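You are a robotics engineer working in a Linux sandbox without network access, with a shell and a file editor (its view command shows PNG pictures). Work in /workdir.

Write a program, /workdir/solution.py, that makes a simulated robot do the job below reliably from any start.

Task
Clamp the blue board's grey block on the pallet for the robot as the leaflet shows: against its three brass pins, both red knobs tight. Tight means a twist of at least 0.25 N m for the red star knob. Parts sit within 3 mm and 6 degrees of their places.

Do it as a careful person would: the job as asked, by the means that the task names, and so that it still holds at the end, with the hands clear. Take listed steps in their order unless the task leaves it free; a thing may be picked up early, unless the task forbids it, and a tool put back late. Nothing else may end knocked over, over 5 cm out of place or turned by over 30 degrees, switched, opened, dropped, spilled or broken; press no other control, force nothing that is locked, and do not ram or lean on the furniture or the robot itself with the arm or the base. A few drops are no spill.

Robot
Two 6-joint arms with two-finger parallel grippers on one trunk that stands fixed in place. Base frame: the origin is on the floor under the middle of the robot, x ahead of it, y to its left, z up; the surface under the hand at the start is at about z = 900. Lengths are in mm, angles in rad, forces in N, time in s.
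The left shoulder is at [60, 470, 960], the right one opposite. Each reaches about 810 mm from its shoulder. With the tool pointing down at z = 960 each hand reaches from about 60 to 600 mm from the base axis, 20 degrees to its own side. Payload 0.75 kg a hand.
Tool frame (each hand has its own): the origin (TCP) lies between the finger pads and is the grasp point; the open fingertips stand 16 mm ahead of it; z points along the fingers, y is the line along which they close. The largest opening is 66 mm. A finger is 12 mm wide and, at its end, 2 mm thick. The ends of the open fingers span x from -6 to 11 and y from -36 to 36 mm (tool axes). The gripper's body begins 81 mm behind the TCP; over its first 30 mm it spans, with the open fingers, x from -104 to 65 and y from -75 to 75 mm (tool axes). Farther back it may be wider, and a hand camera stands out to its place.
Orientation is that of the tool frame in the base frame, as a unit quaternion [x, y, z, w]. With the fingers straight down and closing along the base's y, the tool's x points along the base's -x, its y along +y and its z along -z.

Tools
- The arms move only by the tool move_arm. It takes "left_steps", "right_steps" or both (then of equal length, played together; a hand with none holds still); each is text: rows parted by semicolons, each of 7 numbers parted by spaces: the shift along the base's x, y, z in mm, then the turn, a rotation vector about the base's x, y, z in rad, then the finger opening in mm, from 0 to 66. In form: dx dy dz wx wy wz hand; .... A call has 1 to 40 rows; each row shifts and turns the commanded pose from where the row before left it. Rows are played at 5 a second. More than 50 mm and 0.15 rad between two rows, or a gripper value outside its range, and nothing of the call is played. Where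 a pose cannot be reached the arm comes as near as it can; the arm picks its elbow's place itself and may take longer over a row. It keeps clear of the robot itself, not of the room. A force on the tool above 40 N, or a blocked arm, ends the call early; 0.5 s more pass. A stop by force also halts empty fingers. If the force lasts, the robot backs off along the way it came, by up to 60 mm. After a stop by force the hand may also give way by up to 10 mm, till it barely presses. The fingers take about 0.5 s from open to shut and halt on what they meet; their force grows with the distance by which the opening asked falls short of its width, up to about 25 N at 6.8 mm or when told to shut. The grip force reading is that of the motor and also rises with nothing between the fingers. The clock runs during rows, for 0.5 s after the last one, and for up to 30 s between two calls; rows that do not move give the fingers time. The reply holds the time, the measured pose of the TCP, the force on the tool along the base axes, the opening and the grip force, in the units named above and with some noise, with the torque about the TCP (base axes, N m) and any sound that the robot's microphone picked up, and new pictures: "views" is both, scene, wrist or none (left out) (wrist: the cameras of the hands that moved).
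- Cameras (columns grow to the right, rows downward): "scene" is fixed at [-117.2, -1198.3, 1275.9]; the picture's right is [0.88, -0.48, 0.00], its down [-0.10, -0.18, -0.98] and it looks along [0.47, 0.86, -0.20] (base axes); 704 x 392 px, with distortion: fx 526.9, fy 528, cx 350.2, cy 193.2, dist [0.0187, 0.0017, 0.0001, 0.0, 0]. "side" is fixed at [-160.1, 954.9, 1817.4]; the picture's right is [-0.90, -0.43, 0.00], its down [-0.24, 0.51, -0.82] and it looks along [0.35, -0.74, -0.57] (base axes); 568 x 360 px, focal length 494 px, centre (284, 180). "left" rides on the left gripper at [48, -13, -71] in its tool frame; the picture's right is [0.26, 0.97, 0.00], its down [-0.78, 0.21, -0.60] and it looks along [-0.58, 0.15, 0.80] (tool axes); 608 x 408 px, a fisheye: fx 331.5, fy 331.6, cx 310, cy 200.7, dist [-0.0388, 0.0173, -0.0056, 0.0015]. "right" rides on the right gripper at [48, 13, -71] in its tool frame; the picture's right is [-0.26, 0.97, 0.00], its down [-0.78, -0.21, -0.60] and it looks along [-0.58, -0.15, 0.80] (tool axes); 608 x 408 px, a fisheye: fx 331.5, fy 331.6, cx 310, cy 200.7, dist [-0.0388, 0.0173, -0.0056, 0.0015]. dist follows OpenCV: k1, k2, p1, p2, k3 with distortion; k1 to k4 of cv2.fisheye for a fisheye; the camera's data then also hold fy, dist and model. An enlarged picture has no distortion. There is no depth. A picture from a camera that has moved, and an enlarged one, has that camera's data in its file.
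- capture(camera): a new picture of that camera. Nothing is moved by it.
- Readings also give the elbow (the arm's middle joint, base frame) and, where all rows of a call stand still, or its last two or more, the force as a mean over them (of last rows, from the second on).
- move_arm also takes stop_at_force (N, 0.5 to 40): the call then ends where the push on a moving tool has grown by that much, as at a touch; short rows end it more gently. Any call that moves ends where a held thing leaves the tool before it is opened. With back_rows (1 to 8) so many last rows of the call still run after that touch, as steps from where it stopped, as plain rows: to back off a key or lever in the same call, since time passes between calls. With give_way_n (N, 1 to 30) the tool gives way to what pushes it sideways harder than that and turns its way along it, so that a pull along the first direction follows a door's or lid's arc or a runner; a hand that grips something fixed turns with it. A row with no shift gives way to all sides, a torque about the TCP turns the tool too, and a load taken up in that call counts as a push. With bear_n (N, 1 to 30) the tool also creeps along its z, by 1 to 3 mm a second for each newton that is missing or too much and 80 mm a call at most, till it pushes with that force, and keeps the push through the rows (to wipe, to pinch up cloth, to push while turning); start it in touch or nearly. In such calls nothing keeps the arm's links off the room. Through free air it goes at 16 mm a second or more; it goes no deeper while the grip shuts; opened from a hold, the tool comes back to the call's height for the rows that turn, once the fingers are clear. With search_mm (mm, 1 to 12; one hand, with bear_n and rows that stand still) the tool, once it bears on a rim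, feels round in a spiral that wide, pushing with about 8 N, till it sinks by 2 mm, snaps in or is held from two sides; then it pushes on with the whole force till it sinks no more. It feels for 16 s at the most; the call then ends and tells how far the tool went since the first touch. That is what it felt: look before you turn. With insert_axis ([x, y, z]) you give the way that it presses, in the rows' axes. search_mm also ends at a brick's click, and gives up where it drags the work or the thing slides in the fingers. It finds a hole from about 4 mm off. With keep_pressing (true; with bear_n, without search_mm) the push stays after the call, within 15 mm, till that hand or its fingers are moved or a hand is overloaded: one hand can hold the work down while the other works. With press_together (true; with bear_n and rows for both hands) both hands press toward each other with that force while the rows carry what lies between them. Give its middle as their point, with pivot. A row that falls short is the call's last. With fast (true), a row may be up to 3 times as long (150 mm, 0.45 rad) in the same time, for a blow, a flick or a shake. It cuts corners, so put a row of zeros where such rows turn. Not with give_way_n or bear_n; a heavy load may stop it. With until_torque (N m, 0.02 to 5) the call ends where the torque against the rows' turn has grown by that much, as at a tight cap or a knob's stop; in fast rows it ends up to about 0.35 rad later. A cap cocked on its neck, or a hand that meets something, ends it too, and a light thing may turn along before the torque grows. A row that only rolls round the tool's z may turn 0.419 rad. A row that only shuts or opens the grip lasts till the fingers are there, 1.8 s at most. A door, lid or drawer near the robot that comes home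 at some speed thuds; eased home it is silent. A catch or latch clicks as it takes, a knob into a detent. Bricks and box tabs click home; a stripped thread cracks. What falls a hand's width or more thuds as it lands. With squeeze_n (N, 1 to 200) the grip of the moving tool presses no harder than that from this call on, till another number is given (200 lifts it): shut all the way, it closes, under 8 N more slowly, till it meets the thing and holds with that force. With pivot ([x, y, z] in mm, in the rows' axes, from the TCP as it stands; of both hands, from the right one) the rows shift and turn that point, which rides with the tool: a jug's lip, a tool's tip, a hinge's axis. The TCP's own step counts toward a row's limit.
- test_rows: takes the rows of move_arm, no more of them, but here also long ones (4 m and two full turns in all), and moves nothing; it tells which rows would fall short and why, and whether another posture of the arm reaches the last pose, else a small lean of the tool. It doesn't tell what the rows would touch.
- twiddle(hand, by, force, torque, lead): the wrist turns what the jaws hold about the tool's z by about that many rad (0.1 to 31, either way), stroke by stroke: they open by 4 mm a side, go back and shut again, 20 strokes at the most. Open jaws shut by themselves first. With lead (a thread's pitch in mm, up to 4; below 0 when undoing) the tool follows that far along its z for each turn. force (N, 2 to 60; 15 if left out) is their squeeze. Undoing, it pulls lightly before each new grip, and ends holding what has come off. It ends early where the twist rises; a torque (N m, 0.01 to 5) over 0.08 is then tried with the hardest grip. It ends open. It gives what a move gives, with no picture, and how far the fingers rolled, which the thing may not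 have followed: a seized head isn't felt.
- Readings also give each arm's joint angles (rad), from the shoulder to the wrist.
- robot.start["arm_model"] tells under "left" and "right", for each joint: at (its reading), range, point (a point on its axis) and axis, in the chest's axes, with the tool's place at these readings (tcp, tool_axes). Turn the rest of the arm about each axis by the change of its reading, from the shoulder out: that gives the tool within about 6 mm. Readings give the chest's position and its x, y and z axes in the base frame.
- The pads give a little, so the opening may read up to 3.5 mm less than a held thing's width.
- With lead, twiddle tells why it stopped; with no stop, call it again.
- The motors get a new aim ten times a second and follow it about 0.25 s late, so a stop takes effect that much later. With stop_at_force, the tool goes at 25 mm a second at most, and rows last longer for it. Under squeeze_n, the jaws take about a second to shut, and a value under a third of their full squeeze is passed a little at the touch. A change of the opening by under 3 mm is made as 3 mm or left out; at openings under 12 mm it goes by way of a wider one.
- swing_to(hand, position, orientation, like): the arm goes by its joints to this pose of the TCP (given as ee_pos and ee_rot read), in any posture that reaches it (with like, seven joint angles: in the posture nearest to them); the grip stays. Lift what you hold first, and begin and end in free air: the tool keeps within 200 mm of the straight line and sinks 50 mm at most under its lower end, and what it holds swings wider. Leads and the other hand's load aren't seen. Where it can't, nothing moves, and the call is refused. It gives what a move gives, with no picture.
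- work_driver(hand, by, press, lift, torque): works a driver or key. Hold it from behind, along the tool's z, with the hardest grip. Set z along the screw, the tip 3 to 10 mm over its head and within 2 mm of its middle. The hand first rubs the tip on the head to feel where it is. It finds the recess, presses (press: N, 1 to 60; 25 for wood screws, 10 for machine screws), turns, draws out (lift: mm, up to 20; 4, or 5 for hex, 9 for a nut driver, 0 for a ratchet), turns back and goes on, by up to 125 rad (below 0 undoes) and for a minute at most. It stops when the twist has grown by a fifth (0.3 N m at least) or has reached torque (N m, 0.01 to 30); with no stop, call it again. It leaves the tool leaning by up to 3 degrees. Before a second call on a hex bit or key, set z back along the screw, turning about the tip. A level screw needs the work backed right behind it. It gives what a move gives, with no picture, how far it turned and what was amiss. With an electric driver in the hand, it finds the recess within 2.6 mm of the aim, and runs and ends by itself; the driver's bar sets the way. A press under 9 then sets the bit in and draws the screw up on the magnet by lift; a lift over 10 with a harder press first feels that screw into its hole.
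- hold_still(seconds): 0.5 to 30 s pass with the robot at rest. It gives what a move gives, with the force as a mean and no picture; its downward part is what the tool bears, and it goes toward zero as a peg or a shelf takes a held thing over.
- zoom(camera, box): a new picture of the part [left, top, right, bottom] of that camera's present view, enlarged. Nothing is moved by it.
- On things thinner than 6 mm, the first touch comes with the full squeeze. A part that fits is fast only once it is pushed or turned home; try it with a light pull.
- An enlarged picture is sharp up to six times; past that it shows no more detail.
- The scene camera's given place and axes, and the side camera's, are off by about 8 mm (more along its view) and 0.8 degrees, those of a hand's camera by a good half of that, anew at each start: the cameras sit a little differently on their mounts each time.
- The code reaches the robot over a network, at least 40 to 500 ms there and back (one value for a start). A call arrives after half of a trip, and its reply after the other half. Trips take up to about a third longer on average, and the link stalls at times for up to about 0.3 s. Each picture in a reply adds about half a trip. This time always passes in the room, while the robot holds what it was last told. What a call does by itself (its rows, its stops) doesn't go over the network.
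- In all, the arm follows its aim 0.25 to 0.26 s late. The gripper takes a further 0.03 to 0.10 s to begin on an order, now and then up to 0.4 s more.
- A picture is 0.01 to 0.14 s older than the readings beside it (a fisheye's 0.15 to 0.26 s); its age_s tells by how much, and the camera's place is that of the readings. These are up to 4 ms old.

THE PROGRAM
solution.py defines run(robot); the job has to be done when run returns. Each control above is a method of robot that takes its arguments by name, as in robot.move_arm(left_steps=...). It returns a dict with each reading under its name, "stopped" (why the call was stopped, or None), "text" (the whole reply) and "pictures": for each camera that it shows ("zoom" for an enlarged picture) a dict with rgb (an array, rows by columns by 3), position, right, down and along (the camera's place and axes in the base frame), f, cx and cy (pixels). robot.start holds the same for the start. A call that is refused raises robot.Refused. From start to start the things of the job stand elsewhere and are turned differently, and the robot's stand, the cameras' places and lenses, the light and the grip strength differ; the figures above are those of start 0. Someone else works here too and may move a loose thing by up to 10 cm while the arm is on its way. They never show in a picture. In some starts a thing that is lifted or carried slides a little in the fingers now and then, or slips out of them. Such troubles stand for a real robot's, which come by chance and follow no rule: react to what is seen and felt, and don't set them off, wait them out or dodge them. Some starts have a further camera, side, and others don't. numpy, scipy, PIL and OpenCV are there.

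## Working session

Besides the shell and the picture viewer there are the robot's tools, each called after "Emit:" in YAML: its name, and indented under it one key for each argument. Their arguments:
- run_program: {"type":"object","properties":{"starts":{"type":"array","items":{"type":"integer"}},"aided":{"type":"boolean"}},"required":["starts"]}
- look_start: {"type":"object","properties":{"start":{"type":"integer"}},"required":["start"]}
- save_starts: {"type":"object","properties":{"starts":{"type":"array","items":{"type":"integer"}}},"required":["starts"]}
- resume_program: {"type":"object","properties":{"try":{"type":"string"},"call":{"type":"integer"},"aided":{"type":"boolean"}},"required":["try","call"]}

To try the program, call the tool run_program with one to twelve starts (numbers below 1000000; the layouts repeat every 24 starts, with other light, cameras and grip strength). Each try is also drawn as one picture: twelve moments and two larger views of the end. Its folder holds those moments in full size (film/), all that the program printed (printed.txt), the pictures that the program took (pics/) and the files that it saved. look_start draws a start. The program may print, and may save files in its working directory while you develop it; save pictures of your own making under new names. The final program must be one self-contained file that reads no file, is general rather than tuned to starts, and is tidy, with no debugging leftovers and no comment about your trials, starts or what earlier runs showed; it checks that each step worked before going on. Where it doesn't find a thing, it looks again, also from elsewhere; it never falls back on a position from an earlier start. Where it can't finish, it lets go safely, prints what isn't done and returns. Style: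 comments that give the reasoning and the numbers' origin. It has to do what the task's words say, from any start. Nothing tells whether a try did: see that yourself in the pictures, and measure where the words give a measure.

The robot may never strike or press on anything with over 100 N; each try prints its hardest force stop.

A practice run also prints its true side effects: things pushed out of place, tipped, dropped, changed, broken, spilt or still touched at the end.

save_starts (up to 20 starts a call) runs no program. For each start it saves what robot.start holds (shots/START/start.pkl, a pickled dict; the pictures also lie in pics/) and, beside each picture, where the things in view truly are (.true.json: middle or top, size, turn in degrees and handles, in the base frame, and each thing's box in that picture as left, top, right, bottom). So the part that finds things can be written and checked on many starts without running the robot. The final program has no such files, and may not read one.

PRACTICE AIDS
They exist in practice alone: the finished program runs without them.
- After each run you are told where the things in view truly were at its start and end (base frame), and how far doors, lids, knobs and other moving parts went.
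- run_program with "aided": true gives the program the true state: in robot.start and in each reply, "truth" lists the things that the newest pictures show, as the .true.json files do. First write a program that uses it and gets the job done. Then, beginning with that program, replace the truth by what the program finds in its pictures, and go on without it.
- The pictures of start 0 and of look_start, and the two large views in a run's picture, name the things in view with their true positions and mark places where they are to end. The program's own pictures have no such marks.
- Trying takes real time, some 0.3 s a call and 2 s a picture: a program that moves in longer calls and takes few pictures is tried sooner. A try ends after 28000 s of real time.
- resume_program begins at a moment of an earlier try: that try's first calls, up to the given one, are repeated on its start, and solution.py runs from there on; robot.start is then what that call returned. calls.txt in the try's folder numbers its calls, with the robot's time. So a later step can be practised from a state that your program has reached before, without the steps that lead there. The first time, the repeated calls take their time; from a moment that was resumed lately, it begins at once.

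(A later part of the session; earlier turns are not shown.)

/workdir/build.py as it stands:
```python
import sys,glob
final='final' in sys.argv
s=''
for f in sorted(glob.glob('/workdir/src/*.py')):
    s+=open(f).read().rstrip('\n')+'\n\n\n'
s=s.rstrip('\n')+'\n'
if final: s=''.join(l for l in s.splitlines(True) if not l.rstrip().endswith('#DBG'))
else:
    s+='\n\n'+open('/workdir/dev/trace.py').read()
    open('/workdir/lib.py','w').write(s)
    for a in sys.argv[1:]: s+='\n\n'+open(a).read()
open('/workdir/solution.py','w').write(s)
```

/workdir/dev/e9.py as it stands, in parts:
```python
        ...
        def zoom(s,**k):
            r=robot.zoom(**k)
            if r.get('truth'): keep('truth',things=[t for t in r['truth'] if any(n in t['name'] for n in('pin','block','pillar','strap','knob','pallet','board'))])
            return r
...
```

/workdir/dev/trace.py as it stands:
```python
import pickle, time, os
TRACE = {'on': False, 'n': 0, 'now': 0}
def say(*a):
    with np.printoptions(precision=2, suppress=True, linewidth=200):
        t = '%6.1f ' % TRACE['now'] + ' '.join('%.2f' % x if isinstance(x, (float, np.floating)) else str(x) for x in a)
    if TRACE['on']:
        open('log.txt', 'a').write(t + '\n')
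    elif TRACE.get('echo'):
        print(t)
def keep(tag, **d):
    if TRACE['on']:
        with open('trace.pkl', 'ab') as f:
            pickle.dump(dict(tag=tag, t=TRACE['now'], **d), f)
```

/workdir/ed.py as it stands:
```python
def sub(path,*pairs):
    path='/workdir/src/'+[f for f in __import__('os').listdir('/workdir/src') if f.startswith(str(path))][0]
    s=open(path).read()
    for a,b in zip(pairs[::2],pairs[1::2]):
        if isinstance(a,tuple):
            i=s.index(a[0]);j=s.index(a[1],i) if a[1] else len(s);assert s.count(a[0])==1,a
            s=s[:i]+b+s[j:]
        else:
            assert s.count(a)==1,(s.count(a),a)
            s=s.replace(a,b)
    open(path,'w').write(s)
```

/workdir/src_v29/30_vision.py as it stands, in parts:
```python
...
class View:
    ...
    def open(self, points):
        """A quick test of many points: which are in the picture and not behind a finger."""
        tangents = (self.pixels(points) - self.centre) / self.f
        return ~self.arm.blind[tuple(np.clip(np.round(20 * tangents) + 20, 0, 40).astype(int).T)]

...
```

View /workdir/runs/032_start80/film.png

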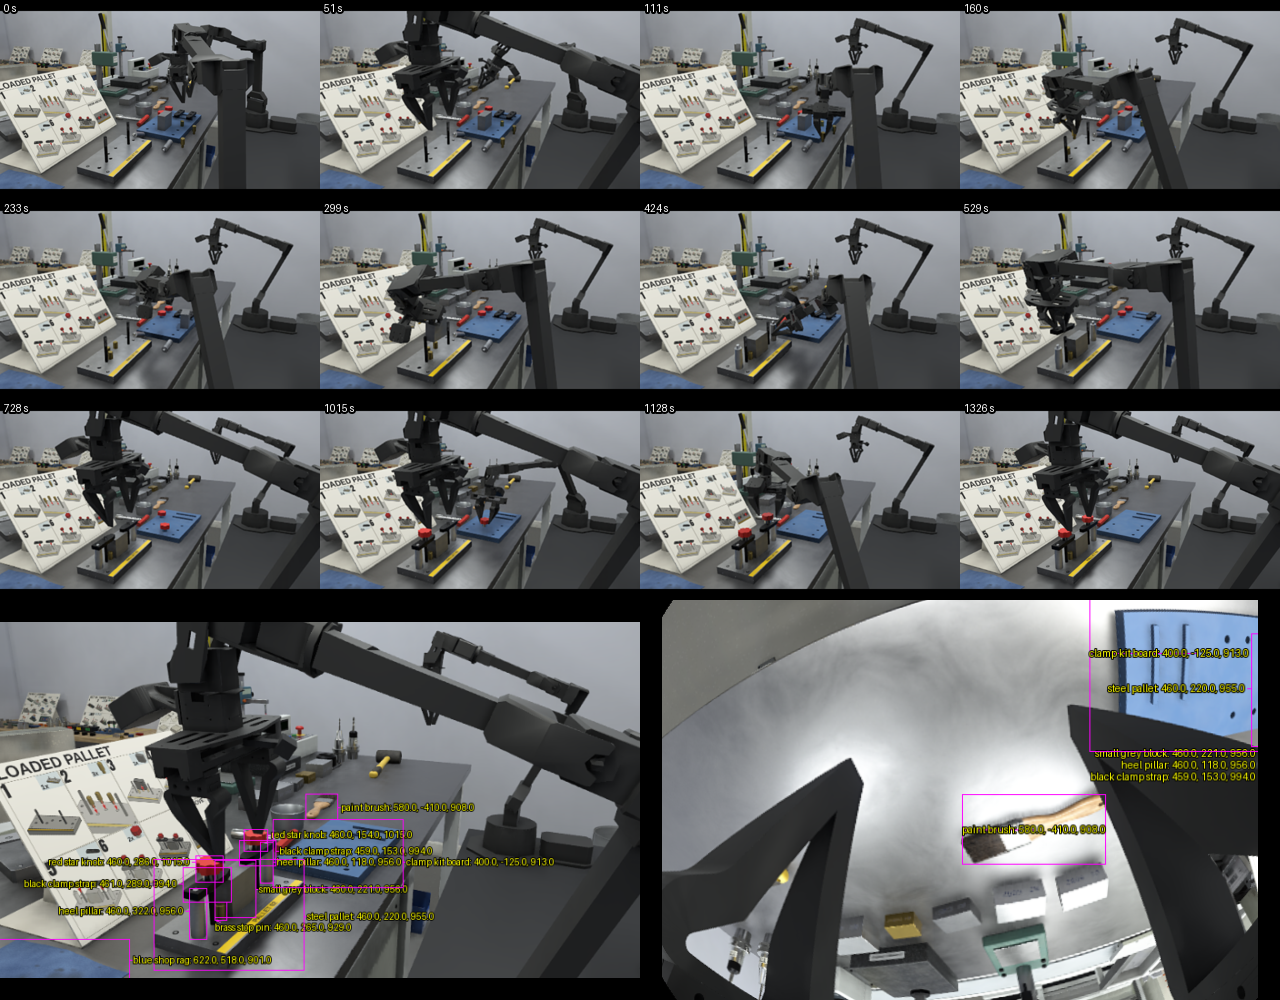

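```bash
cd /workdir; python3 - <<'E'
from ed import sub
sub(40,'hand met something on its way down','hand does not get to its place')
E
python3 build.py final; python3 -c "import solution"; python3 -m pyflakes solution.py 2>&1 | head; grep -n "DBG\|say(\|keep(\|TRACE\|open(\|pickle" solution.py; awk 'length>112' solution.py | head; wc -l solution.py; cp solution.py final_v33.py; rm -rf src_v33; cp -r src src_v33; sed -n 1,40p solution.py
```

```text
python3.13: No module named pyflakes
2012 solution.py
"""Clamp the board's grey block on the pallet, in the leaflet's order: three brass pins, the block
against them, two heel pillars, two straps, and two red knobs screwed tight.

The arms' readings are off by millimetres and degrees, while the holes leave about 1 mm of play. So
the hand cameras lay models of the pallet and the board on the edges in their pictures, and a filter
learns from that where the hands truly are. The parts are found in the same way, however they lie.
For each part a planner picks the arm and the grip, with a rest on the way where one grip will not
do. Every step is checked by sight or feel; what has slipped or been moved is found and fetched anew.
"""
from collections import namedtuple
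from contextlib import suppress
from copy import copy
from functools import cached_property, lru_cache, partial
from itertools import permutations

import cv2
import numpy as np
from scipy.spatial.transform import Rotation

# ---------------------------------------------------------------- geometry
# Lengths are in mm, angles in rad, poses are 4 x 4 matrices (or stacks of them).

DEG = np.pi / 180
EX, EY, EZ = np.eye(3)
norm = np.linalg.norm


class Setback(Exception):
    """A step did not work; the caller looks again and retries."""


class Blocked(Setback):
    """A hand did not get to where it was sent."""


def unit(v):
    return v / (norm(v, axis=-1, keepdims=True) + 1e-12)


def pose(R=np.eye(3), p=(0, 0, 0)):
```

Emit:
run_program:
  starts: [91,92,93,94,95,96,97,98,99,100]

```text
start 91: the program ran to its end; ended at 1713 s after 869 calls; force stops 0; side effects: none; picture: runs/033_start91/film.png
truly, at the start (base frame, mm): brass stop pin middle [313.0, -212.0, 925.0], turned -85.0 degrees; brass stop pin middle [317.0, -262.0, 925.0], turned -85.0 degrees; brass stop pin middle [322.0, -311.0, 925.0], turned -85.0 degrees; small grey block middle [377.0, -256.0, 952.0], turned -85.0 degrees; heel pillar middle [450.0, -150.0, 943.0], turned 88.0 degrees; black clamp strap middle [330.0, -421.0, 933.0], turned -85.0 degrees; heel pillar middle [438.0, -266.0, 952.0], turned -85.0 degrees; black clamp strap middle [389.0, -416.0, 933.0], turned -85.0 degrees; red star knob middle [449.0, -355.0, 935.0], turned -85.0 degrees; red star knob middle [456.0, -435.0, 935.0], turned -85.0 degrees; clamp kit board middle [384.0, -331.0, 913.0], turned -85.0 degrees; red T-handle vice wrench middle [599.0, -301.0, 912.0], turned -85.0 degrees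; swarf tin middle [590.0, -420.0, 925.0], turned -90.0 degrees; blue shop rag middle [622.0, 318.0, 901.0], its own corners [[506.0, 427.0, 901.0], [512.0, 209.0, 901.0], [732.0, 214.0, 901.0], [726.0, 432.0, 901.0]], 100% lying open
truly, at the end (base frame, mm): brass stop pin middle [485.0, 42.0, 929.0], turned 20.0 degrees; brass stop pin middle [485.0, -2.0, 929.0], turned -95.0 degrees; brass stop pin middle [460.0, 65.0, 929.0], turned -106.0 degrees; small grey block middle [460.0, 21.0, 956.0], turned -90.0 degrees; heel pillar middle [460.0, -82.0, 956.0], turned 84.0 degrees; black clamp strap middle [460.0, -48.0, 994.0], turned -90.0 degrees; heel pillar middle [460.0, 122.0, 956.0], turned 111.0 degrees; black clamp strap middle [459.0, 89.0, 994.0], turned 90.0 degrees; red star knob middle [460.0, -46.0, 1015.0], turned -59.0 degrees; red star knob middle [460.0, 86.0, 1015.0], turned 87.0 degrees; clamp kit board middle [384.0, -331.0, 913.0], turned -85.0 degrees; swarf tin middle [590.0, -420.0, 925.0], turned -90.0 degrees; red T-handle vice wrench middle [599.0, -301.0, 912.0], turned -85.0 degrees; paint brush middle [580.0, -610.0, 908.0], turned -82.0 degrees; blue shop rag middle [622.0, 318.0, 901.0], its own corners [[506.0, 427.0, 901.0], [512.0, 209.0, 901.0], [732.0, 214.0, 901.0], [726.0, 432.0, 901.0]], 100% lying open
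truly, parts that move: red plate lock lever turns from 0 (shut) to 60 (open) degrees: 0 at the start, 0 to 0 on the way, 0 at the end; front vice jaw slides from -12 (shut) to 22 (open) mm: 0 at the start, 0 to 0 on the way, 0 at the end
The block is clamped.

start 92: the program ran to its end; ended at 1768 s after 933 calls; force stops 0; side effects: none; picture: runs/033_start92/film.png
truly, at the start (base frame, mm): brass stop pin middle [366.0, -91.0, 919.0], turned 34.0 degrees; brass stop pin middle [339.0, -188.0, 925.0], turned -90.0 degrees; brass stop pin middle [339.0, -238.0, 925.0], turned -90.0 degrees; small grey block middle [399.0, -187.0, 952.0], turned -90.0 degrees; heel pillar middle [282.0, -227.0, 943.0], turned -133.0 degrees; black clamp strap middle [337.0, -348.0, 933.0], turned -90.0 degrees; heel pillar middle [278.0, -148.0, 943.0], turned -85.0 degrees; black clamp strap middle [397.0, -347.0, 933.0], turned -90.0 degrees; red star knob middle [462.0, -292.0, 935.0], turned -90.0 degrees; red star knob middle [462.0, -372.0, 935.0], turned -90.0 degrees; clamp kit board middle [399.0, -262.0, 913.0], turned -90.0 degrees; red T-handle vice wrench middle [599.0, -251.0, 912.0], turned -85.0 degrees; swarf tin middle [590.0, -370.0, 925.0], turned -90.0 degrees; blue shop rag middle [622.0, 368.0, 901.0], its own corners [[506.0, 477.0, 901.0], [512.0, 259.0, 901.0], [732.0, 264.0, 901.0], [726.0, 482.0, 901.0]], 100% lying open
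truly, at the end (base frame, mm): brass stop pin middle [460.0, 115.0, 929.0], turned 17.0 degrees; brass stop pin middle [485.0, 92.0, 929.0], turned 5.0 degrees; brass stop pin middle [485.0, 48.0, 929.0], turned -132.0 degrees; small grey block middle [460.0, 71.0, 956.0], turned 90.0 degrees; heel pillar middle [460.0, -32.0, 956.0], turned -42.0 degrees; black clamp strap middle [460.0, 2.0, 994.0], turned -90.0 degrees; heel pillar middle [460.0, 172.0, 956.0], turned -148.0 degrees; black clamp strap middle [459.0, 139.0, 994.0], turned 90.0 degrees; red star knob middle [460.0, 136.0, 1015.0], turned 6.0 degrees; red star knob middle [460.0, 4.0, 1015.0], turned -56.0 degrees; clamp kit board middle [399.0, -262.0, 913.0], turned -90.0 degrees; paint brush middle [580.0, -560.0, 908.0], turned -82.0 degrees; swarf tin middle [590.0, -370.0, 925.0], turned -90.0 degrees; blue shop rag middle [622.0, 368.0, 901.0], its own corners [[506.0, 477.0, 901.0], [512.0, 259.0, 901.0], [732.0, 264.0, 901.0], [726.0, 482.0, 901.0]], 100% lying open; red T-handle vice wrench middle [599.0, -251.0, 912.0], turned -85.0 degrees
truly, parts that move: front vice jaw slides from -12 (shut) to 22 (open) mm: 0 at the start, 0 to 0 on the way, 0 at the end; red plate lock lever turns from 0 (shut) to 60 (open) degrees: 0 at the start, 0 to 0 on the way, 0 at the end
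Setback: a knob is not where it was.
The block is clamped.

start 93: the program ran to its end; ended at 1607 s after 715 calls; force stops 0; side effects: none; picture: runs/033_start93/film.png
truly, at the start (base frame, mm): brass stop pin middle [330.0, 15.0, 925.0], turned -90.0 degrees; brass stop pin middle [280.0, 24.0, 919.0], turned -165.0 degrees; brass stop pin middle [281.0, -80.0, 919.0], turned -134.0 degrees; small grey block middle [390.0, -35.0, 952.0], turned -90.0 degrees; heel pillar middle [358.0, 57.0, 943.0], turned 8.0 degrees; black clamp strap middle [328.0, -195.0, 933.0], turned -90.0 degrees; heel pillar middle [450.0, -50.0, 952.0], turned -90.0 degrees; black clamp strap middle [388.0, -195.0, 933.0], turned -90.0 degrees; red star knob middle [453.0, -140.0, 935.0], turned -90.0 degrees; red star knob middle [453.0, -220.0, 935.0], turned -90.0 degrees; clamp kit board middle [390.0, -110.0, 913.0], turned -90.0 degrees; steel pallet middle [460.0, 220.0, 955.0], turned -90.0 degrees; red T-handle vice wrench middle [599.0, -101.0, 912.0], turned -85.0 degrees; swarf tin middle [590.0, -220.0, 925.0], turned -90.0 degrees
truly, at the end (base frame, mm): brass stop pin middle [485.0, 198.0, 929.0], turned -51.0 degrees; brass stop pin middle [485.0, 242.0, 929.0], turned -180.0 degrees; brass stop pin middle [460.0, 265.0, 929.0], turned -1.0 degrees; small grey block middle [460.0, 221.0, 956.0], turned -89.0 degrees; heel pillar middle [460.0, 322.0, 956.0], turned 60.0 degrees; black clamp strap middle [460.0, 153.0, 994.0], turned -89.0 degrees; heel pillar middle [460.0, 118.0, 956.0], turned -126.0 degrees; black clamp strap middle [460.0, 288.0, 994.0], turned 90.0 degrees; red star knob middle [460.0, 154.0, 1015.0],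 turned -36.0 degrees; red star knob middle [460.0, 286.0, 1015.0], turned -111.0 degrees; steel pallet middle [460.0, 220.0, 955.0], turned -90.0 degrees; paint brush middle [580.0, -410.0, 908.0], turned -82.0 degrees; blue shop rag middle [622.0, 518.0, 901.0], its own corners [[506.0, 627.0, 901.0], [512.0, 409.0, 901.0], [732.0, 414.0, 901.0], [726.0, 631.0, 901.0]], 100% lying open
truly, parts that move: front vice jaw slides from -12 (shut) to 22 (open) mm: 0 at the start, 0 to 0 on the way, 0 at the end
The block is clamped.

start 94: the program ran to its end; ended at 1442 s after 773 calls; force stops 0; side effects: none; picture: runs/033_start94/film.png
truly, at the start (base frame, mm): brass stop pin middle [283.0, -46.0, 919.0], turned 110.0 degrees; brass stop pin middle [282.0, -113.0, 919.0], turned 135.0 degrees; brass stop pin middle [276.0, -215.0, 919.0], turned -104.0 degrees; small grey block middle [390.0, -135.0, 952.0], turned -90.0 degrees; heel pillar middle [505.0, -341.0, 943.0], turned 88.0 degrees; black clamp strap middle [328.0, -295.0, 933.0], turned -90.0 degrees; heel pillar middle [536.0, -125.0, 911.0], turned 86.0 degrees; black clamp strap middle [388.0, -295.0, 933.0], turned -90.0 degrees; red star knob middle [453.0, -240.0, 935.0], turned -90.0 degrees; red star knob middle [453.0, -320.0, 935.0], turned -90.0 degrees; clamp kit board middle [390.0, -210.0, 913.0], turned -90.0 degrees; blue shop rag middle [622.0, 418.0, 901.0], its own corners [[506.0, 527.0, 901.0], [512.0, 309.0, 901.0], [732.0, 314.0, 901.0], [726.0, 532.0, 901.0]], 100% lying open; red T-handle vice wrench middle [599.0, -201.0, 912.0], turned -85.0 degrees; swarf tin middle [590.0, -320.0, 925.0], turned -90.0 degrees; steel pallet middle [460.0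, 120.0, 955.0], turned -90.0 degrees; paint brush middle [580.0, -510.0, 908.0], turned -82.0 degrees
truly, at the end (base frame, mm): brass stop pin middle [485.0, 142.0, 929.0], turned 100.0 degrees; brass stop pin middle [460.0, 165.0, 929.0], turned 97.0 degrees; brass stop pin middle [486.0, 98.0, 929.0], turned -63.0 degrees; small grey block middle [460.0, 120.0, 956.0], turned -90.0 degrees; heel pillar middle [460.0, 222.0, 956.0], turned 104.0 degrees; black clamp strap middle [459.0, 52.0, 994.0], turned -87.0 degrees; heel pillar middle [460.0, 18.0, 956.0], turned 63.0 degrees; black clamp strap middle [459.0, 188.0, 994.0], turned 89.0 degrees; red star knob middle [460.0, 54.0, 1015.0], turned -114.0 degrees; red star knob middle [460.0, 186.0, 1015.0], turned -35.0 degrees; clamp kit board middle [390.0, -210.0, 913.0], turned -90.0 degrees; paint brush middle [580.0, -510.0, 908.0], turned -82.0 degrees; swarf tin middle [590.0, -320.0, 925.0], turned -90.0 degrees; blue shop rag middle [622.0, 418.0, 901.0], its own corners [[506.0, 527.0, 901.0], [512.0, 309.0, 901.0], [732.0, 314.0, 901.0], [726.0, 532.0, 901.0]], 100% lying open
truly, parts that move: red plate lock lever turns from 0 (shut) to 60 (open) degrees: 0 at the start, 0 to 0 on the way, 0 at the end; front vice jaw slides from -12 (shut) to 22 (open) mm: 0 at the start, 0 to 0 on the way, 0 at the end
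The block is clamped.

start 95: the program ran to its end; ended at 2110 s after 1025 calls; force stops 0; side effects: none; picture: runs/033_start95/film.png
truly, at the start (base frame, mm): brass stop pin middle [380.0, -185.0, 925.0], turned -90.0 degrees; brass stop pin middle [332.0, -206.0, 919.0], turned 5.0 degrees; brass stop pin middle [380.0, -285.0, 925.0], turned -90.0 degrees; small grey block middle [440.0, -235.0, 952.0], turned -90.0 degrees; heel pillar middle [518.0, -122.0, 926.0], turned -39.0 degrees; black clamp strap middle [378.0, -395.0, 933.0], turned -90.0 degrees; heel pillar middle [500.0, -250.0, 952.0], turned -90.0 degrees; black clamp strap middle [438.0, -395.0, 933.0], turned -90.0 degrees; red star knob middle [503.0, -340.0, 935.0], turned -90.0 degrees; red star knob middle [503.0, -420.0, 935.0], turned -90.0 degrees; clamp kit board middle [440.0, -310.0, 913.0], turned -90.0 degrees; red T-handle vice wrench middle [649.0, -301.0, 912.0], turned -85.0 degrees; swarf tin middle [640.0, -420.0, 925.0], turned -90.0 degrees
truly, at the end (base frame, mm): brass stop pin middle [536.0, -2.0, 929.0], turned -35.0 degrees; brass stop pin middle [510.0, 65.0, 929.0], turned -11.0 degrees; brass stop pin middle [535.0, 42.0, 929.0], turned -65.0 degrees; small grey block middle [510.0, 21.0, 956.0], turned -90.0 degrees; heel pillar middle [509.0, 122.0, 956.0], turned 155.0 degrees; black clamp strap middle [509.0, -48.0, 994.0], turned -87.0 degrees; heel pillar middle [510.0, -82.0, 956.0], turned -129.0 degrees; black clamp strap middle [510.0, 88.0, 994.0], turned 92.0 degrees; red star knob middle [510.0, 86.0, 1015.0], turned -22.0 degrees; red star knob middle [510.0, -46.0, 1015.0], turned -143.0 degrees; clamp kit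 board middle [440.0, -310.0, 913.0], turned -90.0 degrees; swarf tin middle [640.0, -420.0, 925.0], turned -90.0 degrees
truly, parts that move: front vice jaw slides from -12 (shut) to 22 (open) mm: 0 at the start, 0 to 0 on the way, 0 at the end; red plate lock lever turns from 0 (shut) to 60 (open) degrees: 0 at the start, 0 to 0 on the way, 0 at the end
Setback: the right arm was stopped: stopped in row 5 (right hand): the held thing left the tool; the commanded pose is now the measured one.
The block is clamped.

start 96: the program ran to its end; ended at 1452 s after 769 calls; force stops 0; side effects: none; picture: runs/033_start96/film.png
truly, at the start (base frame, mm): brass stop pin middle [320.0, -206.0, 925.0], turned -90.0 degrees; brass stop pin middle [320.0, -256.0, 925.0], turned -90.0 degrees; brass stop pin middle [320.0, -306.0, 925.0], turned -90.0 degrees; small grey block middle [380.0, -256.0, 952.0], turned -90.0 degrees; heel pillar middle [518.0, -238.0, 911.0], turned 90.0 degrees; black clamp strap middle [317.0, -416.0, 933.0], turned -90.0 degrees; heel pillar middle [366.0, -145.0, 943.0], turned 112.0 degrees; black clamp strap middle [377.0, -416.0, 933.0], turned -90.0 degrees; red star knob middle [442.0, -361.0, 935.0], turned -90.0 degrees; red star knob middle [442.0, -441.0, 935.0], turned -90.0 degrees; clamp kit board middle [380.0, -331.0, 913.0], turned -90.0 degrees; red T-handle vice wrench middle [599.0, -301.0, 912.0], turned -85.0 degrees; swarf tin middle [590.0, -420.0, 925.0], turned -90.0 degrees; blue shop rag middle [622.0, 318.0, 901.0], its own corners [[506.0, 427.0, 901.0], [512.0, 209.0, 901.0], [732.0, 214.0, 901.0], [726.0, 431.0, 901.0]], 100% lying open; job card middle [570.0, 650.0, 840.0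], turned -94.0 degrees; paint brush middle [580.0, -610.0, 908.0], turned -82.0 degrees
truly, at the end (base frame, mm): brass stop pin middle [485.0, 42.0, 929.0], turned -51.0 degrees; brass stop pin middle [459.0, 65.0, 929.0], turned -98.0 degrees; brass stop pin middle [485.0, -2.0, 929.0], turned -76.0 degrees; small grey block middle [459.0, 21.0, 956.0], turned -89.0 degrees; heel pillar middle [459.0, -82.0, 956.0], turned 4.0 degrees; black clamp strap middle [459.0, -48.0, 994.0], turned -90.0 degrees; heel pillar middle [459.0, 122.0, 956.0], turned 52.0 degrees; black clamp strap middle [459.0, 88.0, 994.0], turned 90.0 degrees; red star knob middle [459.0, -46.0, 1015.0], turned 10.0 degrees; red star knob middle [459.0, 86.0, 1015.0], turned -115.0 degrees; clamp kit board middle [380.0, -331.0, 913.0], turned -90.0 degrees; swarf tin middle [590.0, -420.0, 925.0], turned -90.0 degrees; red T-handle vice wrench middle [599.0, -301.0, 912.0], turned -85.0 degrees; paint brush middle [580.0, -610.0, 908.0], turned -82.0 degrees
truly, parts that move: front vice jaw slides from -12 (shut) to 22 (open) mm: 0 at the start, 0 to 0 on the way, 0 at the end; red plate lock lever turns from 0 (shut) to 60 (open) degrees: 0 at the start, 0 to 0 on the way, 0 at the end
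The block is clamped.

start 97: the program ran to its end; ended at 1576 s after 785 calls; force stops 0; side effects: none; picture: runs/033_start97/film.png
truly, at the start (base frame, mm): brass stop pin middle [279.0, -100.0, 919.0], turned -101.0 degrees; brass stop pin middle [330.0, -135.0, 925.0], turned -90.0 degrees; brass stop pin middle [278.0, -152.0, 919.0], turned -96.0 degrees; small grey block middle [390.0, -135.0, 952.0], turned -90.0 degrees; heel pillar middle [528.0, -111.0, 911.0], turned 89.0 degrees; black clamp strap middle [328.0, -295.0, 933.0], turned -90.0 degrees; heel pillar middle [281.0, -64.0, 943.0], turned -75.0 degrees; black clamp strap middle [388.0, -295.0, 933.0], turned -90.0 degrees; red star knob middle [453.0, -240.0, 935.0], turned -90.0 degrees; red star knob middle [453.0, -320.0, 935.0], turned -90.0 degrees; clamp kit board middle [390.0, -210.0, 913.0], turned -90.0 degrees; blue shop rag middle [622.0, 418.0, 901.0], its own corners [[506.0, 527.0, 901.0], [512.0, 309.0, 901.0], [732.0, 314.0, 901.0], [726.0, 532.0, 901.0]], 100% lying open; red T-handle vice wrench middle [599.0, -201.0, 912.0], turned -85.0 degrees; swarf tin middle [590.0, -320.0, 925.0], turned -90.0 degrees; steel pallet middle [460.0, 120.0, 955.0], turned -90.0 degrees; job card middle [570.0, 750.0, 840.0], turned -94.0 degrees
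truly, at the end (base frame, mm): brass stop pin middle [485.0, 142.0, 929.0], turned 10.0 degrees; brass stop pin middle [485.0, 98.0, 929.0], turned -21.0 degrees; brass stop pin middle [460.0, 164.0, 929.0], turned -156.0 degrees; small grey block middle [460.0, 120.0, 956.0], turned -90.0 degrees; heel pillar middle [460.0, 18.0, 956.0], turned 20.0 degrees; black clamp strap middle [459.0, 188.0, 994.0], turned 90.0 degrees; heel pillar middle [460.0, 222.0, 956.0], turned 27.0 degrees; black clamp strap middle [459.0, 52.0, 994.0], turned -87.0 degrees; red star knob middle [460.0, 186.0, 1015.0], turned -34.0 degrees; red star knob middle [460.0, 54.0, 1015.0], turned -124.0 degrees; clamp kit board middle [390.0, -210.0, 913.0], turned -90.0 degrees; paint brush middle [580.0, -510.0, 908.0], turned -82.0 degrees; swarf tin middle [590.0, -320.0, 925.0], turned -90.0 degrees; blue shop rag middle [622.0, 418.0, 901.0], its own corners [[506.0, 527.0, 901.0], [512.0, 309.0, 901.0], [732.0, 314.0, 901.0], [726.0, 532.0, 901.0]], 100% lying open
truly, parts that move: front vice jaw slides from -12 (shut) to 22 (open) mm: 0 at the start, 0 to 0 on the way, 0 at the end; red plate lock lever turns from 0 (shut) to 60 (open) degrees: 0 at the start, 0 to 0 on the way, 0 at the end
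The block is clamped.

start 98: the program ran to its end; ended at 2791 s after 1319 calls; force stops 0; side effects: none; picture: runs/033_start98/film.png
truly, at the start (base frame, mm): brass stop pin middle [385.0, 7.0, 919.0], turned 11.0 degrees; brass stop pin middle [332.0, -72.0, 919.0], turned 4.0 degrees; brass stop pin middle [330.0, -176.0, 919.0], turned 55.0 degrees; small grey block middle [440.0, -85.0, 952.0], turned -90.0 degrees; heel pillar middle [500.0, -325.0, 943.0], turned -90.0 degrees; black clamp strap middle [378.0, -245.0, 933.0], turned -90.0 degrees; heel pillar middle [425.0, 2.0, 943.0], turned -40.0 degrees; black clamp strap middle [438.0, -245.0, 933.0], turned -90.0 degrees; red star knob middle [503.0, -190.0, 935.0], turned -90.0 degrees; red star knob middle [503.0, -270.0, 935.0], turned -90.0 degrees; clamp kit board middle [440.0, -160.0, 913.0], turned -90.0 degrees; steel pallet middle [510.0, 170.0, 955.0], turned -90.0 degrees; red T-handle vice wrench middle [649.0, -151.0, 912.0], turned -85.0 degrees; swarf tin middle [640.0, -270.0, 925.0], turned -90.0 degrees
truly, at the end (base frame, mm): brass stop pin middle [535.0, 148.0, 929.0], turned -25.0 degrees; brass stop pin middle [535.0, 192.0, 929.0], turned 18.0 degrees; brass stop pin middle [510.0, 215.0, 929.0], turned 42.0 degrees; small grey block middle [510.0, 169.0, 956.0], turned -89.0 degrees; heel pillar middle [510.0, 68.0, 956.0], turned -145.0 degrees; black clamp strap middle [510.0, 71.0, 996.0], turned 90.0 degrees; heel pillar middle [510.0, 272.0, 956.0], turned 134.0 degrees; black clamp strap middle [510.0, 238.0, 994.0], turned 90.0 degrees; red star knob middle [510.0, 236.0, 1015.0], turned -5.0 degrees; red star knob middle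 [510.0, 104.0, 1012.0], turned -123.0 degrees; paint brush middle [630.0, -460.0, 908.0], turned -82.0 degrees; clamp kit board middle [440.0, -160.0, 913.0], turned -90.0 degrees
truly, parts that move: front vice jaw slides from -12 (shut) to 22 (open) mm: 0 at the start, 0 to 0 on the way, 0 at the end; red plate lock lever turns from 0 (shut) to 60 (open) degrees: 0 at the start, 0 to 0 on the way, 0 at the end
Setback: the right arm was stopped: stopped in row 18 (right hand): the held thing left the tool; the commanded pose is now the measured one.
Setback: a block is not in the fingers.
Setback: no block lies so that it can be gripped.
Setback: no block lies so that it can be gripped.
Setback: no block lies so that it can be gripped.
Setback: the left arm was stopped: stopped in row 4 (left hand): the held thing left the tool; the commanded pose is now the measured one.
Setback: the left arm was stopped: stopped in row 6 (left hand): the held thing left the tool; the commanded pose is now the measured one.
Setback: a part is out of place.
Setback: no strap lies so that it can be gripped.
Setback: no strap lies so that it can be gripped.
Setback: no strap lies so that it can be gripped.
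Setback: no strap lies so that it can be gripped.
Setback: no strap lies so that it can be gripped.
Setback: no strap lies so that it can be gripped.
Setback: no strap lies so that it can be gripped.
Setback: the pallet and the board were not found.
Setback: no place to look from.
Setback: no strap lies so that it can be gripped.
Setback: no strap lies so that it can be gripped.
Setback: no strap lies so that it can be gripped.
Not done: 1 x strap.

start 99: the program ran to its end; ended at 1942 s after 898 calls; force stops 0; side effects: none; picture: runs/033_start99/film.png
truly, at the start (base frame, mm): brass stop pin middle [330.0, -85.0, 925.0], turned -90.0 degrees; brass stop pin middle [275.0, -139.0, 919.0], turned -179.0 degrees; brass stop pin middle [330.0, -185.0, 925.0], turned -90.0 degrees; small grey block middle [390.0, -135.0, 952.0], turned -90.0 degrees; heel pillar middle [381.0, -17.0, 911.0], turned 179.0 degrees; black clamp strap middle [328.0, -295.0, 933.0], turned -90.0 degrees; heel pillar middle [528.0, -132.0, 911.0], turned 91.0 degrees; black clamp strap middle [388.0, -295.0, 933.0], turned -90.0 degrees; red star knob middle [453.0, -240.0, 935.0], turned -90.0 degrees; red star knob middle [453.0, -320.0, 935.0], turned -90.0 degrees; clamp kit board middle [390.0, -210.0, 913.0], turned -90.0 degrees; blue shop rag middle [622.0, 418.0, 901.0], its own corners [[506.0, 527.0, 901.0], [512.0, 309.0, 901.0], [732.0, 314.0, 901.0], [726.0, 532.0, 901.0]], 100% lying open; red T-handle vice wrench middle [599.0, -201.0, 912.0], turned -85.0 degrees; swarf tin middle [590.0, -320.0, 925.0], turned -90.0 degrees; steel pallet middle [460.0, 120.0, 955.0], turned -90.0 degrees; job card middle [570.0, 750.0, 840.0], turned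 -94.0 degrees
truly, at the end (base frame, mm): brass stop pin middle [486.0, 98.0, 929.0], turned -130.0 degrees; brass stop pin middle [486.0, 142.0, 929.0], turned -56.0 degrees; brass stop pin middle [460.0, 165.0, 929.0], turned -122.0 degrees; small grey block middle [461.0, 120.0, 956.0], turned -90.0 degrees; heel pillar middle [460.0, 222.0, 956.0], turned -85.0 degrees; black clamp strap middle [459.0, 52.0, 994.0], turned -90.0 degrees; heel pillar middle [460.0, 18.0, 956.0], turned 63.0 degrees; black clamp strap middle [460.0, 189.0, 994.0], turned 90.0 degrees; red star knob middle [460.0, 186.0, 1015.0], turned 65.0 degrees; red star knob middle [460.0, 54.0, 1015.0], turned 69.0 degrees; clamp kit board middle [390.0, -210.0, 913.0], turned -90.0 degrees; paint brush middle [580.0, -510.0, 908.0], turned -82.0 degrees; swarf tin middle [590.0, -320.0, 925.0], turned -90.0 degrees; blue shop rag middle [622.0, 418.0, 901.0], its own corners [[506.0, 527.0, 901.0], [512.0, 309.0, 901.0], [732.0, 314.0, 901.0], [726.0, 532.0, 901.0]], 100% lying open; swarf curl middle [610.0, -323.0, 909.0], turned -81.0 degrees
truly, parts that move: red plate lock lever turns from 0 (shut) to 60 (open) degrees: 0 at the start, 0 to 0 on the way, 0 at the end
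Setback: the right arm was stopped: stopped in row 1 (right hand): the held thing left the tool; the commanded pose is now the measured one.
Setback: the left arm was stopped: stopped in row 4 (left hand): the held thing left the tool; the commanded pose is now the measured one.
The block is clamped.

start 100: the program ran to its end; ended at 1386 s after 738 calls; force stops 0; side effects: none; picture: runs/033_start100/film.png
truly, at the start (base frame, mm): brass stop pin middle [330.0, 15.0, 925.0], turned -90.0 degrees; brass stop pin middle [330.0, -35.0, 925.0], turned -90.0 degrees; brass stop pin middle [278.0, -102.0, 919.0], turned -116.0 degrees; small grey block middle [390.0, -35.0, 952.0], turned -90.0 degrees; heel pillar middle [501.0, 58.0, 943.0], turned 94.0 degrees; black clamp strap middle [328.0, -195.0, 933.0], turned -90.0 degrees; heel pillar middle [489.0, -279.0, 943.0], turned 83.0 degrees; black clamp strap middle [388.0, -195.0, 933.0], turned -90.0 degrees; red star knob middle [453.0, -140.0, 935.0], turned -90.0 degrees; red star knob middle [453.0, -220.0, 935.0], turned -90.0 degrees; clamp kit board middle [390.0, -110.0, 913.0], turned -90.0 degrees; steel pallet middle [460.0, 220.0, 955.0], turned -90.0 degrees; swarf tin middle [590.0, -220.0, 925.0], turned -90.0 degrees; red T-handle vice wrench middle [599.0, -101.0, 912.0], turned -85.0 degrees; swarf curl middle [610.0, -223.0, 909.0], turned -81.0 degrees; paint brush middle [580.0, -410.0, 908.0], turned -82.0 degrees
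truly, at the end (base frame, mm): brass stop pin middle [485.0, 242.0, 929.0], turned 5.0 degrees; brass stop pin middle [485.0, 198.0, 929.0], turned -167.0 degrees; brass stop pin middle [460.0, 265.0, 929.0], turned -176.0 degrees; small grey block middle [460.0, 221.0, 956.0], turned -90.0 degrees; heel pillar middle [460.0, 322.0, 956.0], turned -149.0 degrees; black clamp strap middle [460.0, 152.0, 994.0], turned -91.0 degrees; heel pillar middle [460.0, 118.0, 956.0], turned 76.0 degrees; black clamp strap middle [459.0, 288.0, 994.0], turned 90.0 degrees; red star knob middle [460.0, 286.0, 1015.0], turned -82.0 degrees; red star knob middle [460.0, 154.0, 1015.0], turned -145.0 degrees; steel pallet middle [460.0, 220.0, 955.0], turned -90.0 degrees; paint brush middle [580.0, -410.0, 908.0], turned -82.0 degrees; blue shop rag middle [622.0, 518.0, 901.0], its own corners [[506.0, 627.0, 901.0], [512.0, 409.0, 901.0], [732.0, 414.0, 901.0], [726.0, 632.0, 901.0]], 100% lying open
The block is clamped.
```

View /workdir/runs/033_start98/film.png

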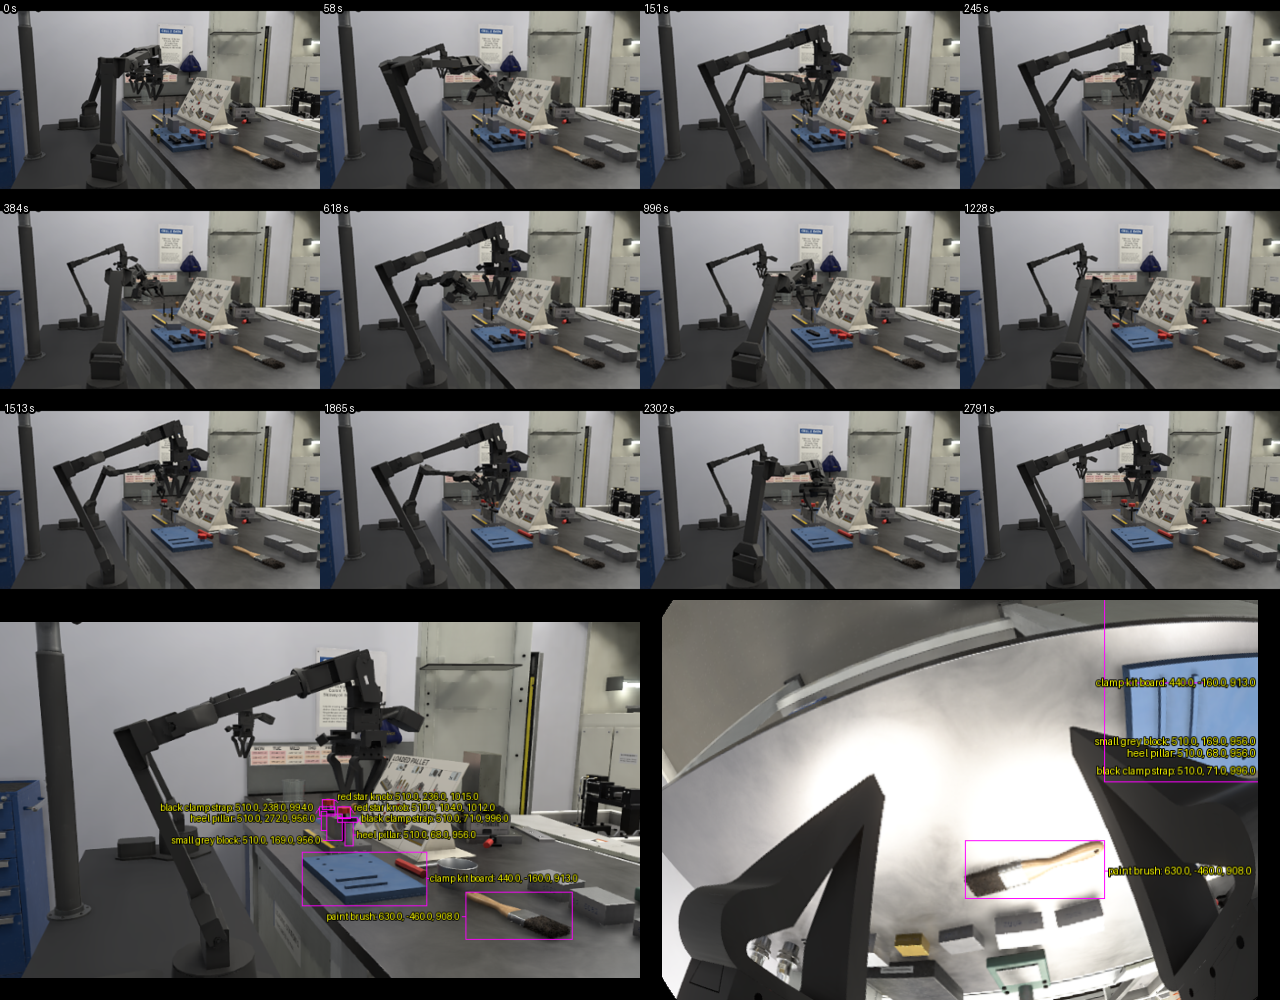

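```bash
cd /workdir; cat > sheet.py <<'E'
import glob,sys
from PIL import Image, ImageDraw
d=sys.argv[1];t0,t1=map(float,sys.argv[2:4]);W=int(sys.argv[4]) if len(sys.argv)>4 else 250
fs=sorted((int(f.split('/')[-1].split('_')[0]),f) for f in glob.glob(f'runs/{d}/pics/*zoom.png'))
cs=[l.split() for l in open(f'runs/{d}/calls.txt') if 'zoom' in l]
L=[(n,f,c) for (n,f),c in zip(fs,cs) if t0<=float(c[1])<=t1]
k=1500//W
im=Image.new('RGB',(W*k,W*((len(L)+k-1)//k)))
for i,(n,f,c) in enumerate(L):
    p=Image.open(f).convert('RGB'); p.thumbnail((W,W)); ImageDraw.Draw(p).text((3,3),f'{n} call {c[0]} t {c[1]}',fill='yellow',stroke_width=1,stroke_fill='black'); im.paste(p,(i%k*W,i//k*W))
im.save('m.png');print(len(L),len(fs),len(cs))
E
grep zoom runs/033_start98/calls.txt | awk '{printf "%s ",int($2)}'
```

```text
9 15 21 25 29 33 37 42 58 61 67 77 84 124 126 135 142 145 145 171 190 192 205 223 223 240 248 251 259 267 272 272 291 312 314 324 336 341 346 366 373 384 390 395 398 412 418 423 428 433 473 475 484 495 495 496 498 498 512 527 529 541 551 553 553 576 589 592 613 617 632 652 655 664 675 678 678 695 706 708 716 724 727 728 749 772 774 784 792 792 805 832 834 858 865 871 891 894 903 908 908 926 942 944 955 966 967 968 972 972 991 1006 1008 1020 1024 1024 1038 1045 1048 1058 1063 1064 1065 1071 1072 1089 1096 1099 1111 1115 1115 1133 1140 1143 1153 1159 1159 1177 1199 1201 1213 1217 1217 1229 1249 1252 1261 1266 1266 1267 1269 1269 1288 1293 1295 1316 1334 1350 1367 1384 1402 1419 1437 1453 1471 1489 1513 1516 1530 1532 1540 1550 1550 1562 1578 1582 1591 1595 1595 1615 1620 1622 1635 1648 1661 1675 1686 1700 1718 1729 1742 1754 1769 1781 1795 1806 1820 1835 1848 1861 1875 1888 1900 1916 1928 1942 1957 1972 1989 1996 2002 2011 2015 2050 2055 2061 2067 2072 2078 2083 2087 2092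 2106 2112 2117 2122 2131 2166 2173 2184 2188 2219 2225 2230 2235 2268 2283 2289 2327 2332 2337 2344 2351 2357 2366 2379 2384 2391 2398 2402 2413 2426 2435 2442 2452 2457 2468 2474 2480 2492 2496 2506 2511 2516 2522 2533 2537 2544 2549 2554 2559 2563 2567 2579 2584 2589 2594 2597 2631 2637 2647 2660 2691 2697 2707 2712 2747 2752 2757 
```

```bash
cd /workdir; python3 sheet.py 033_start98 885 1180 214
```

```text
42 289 289
```

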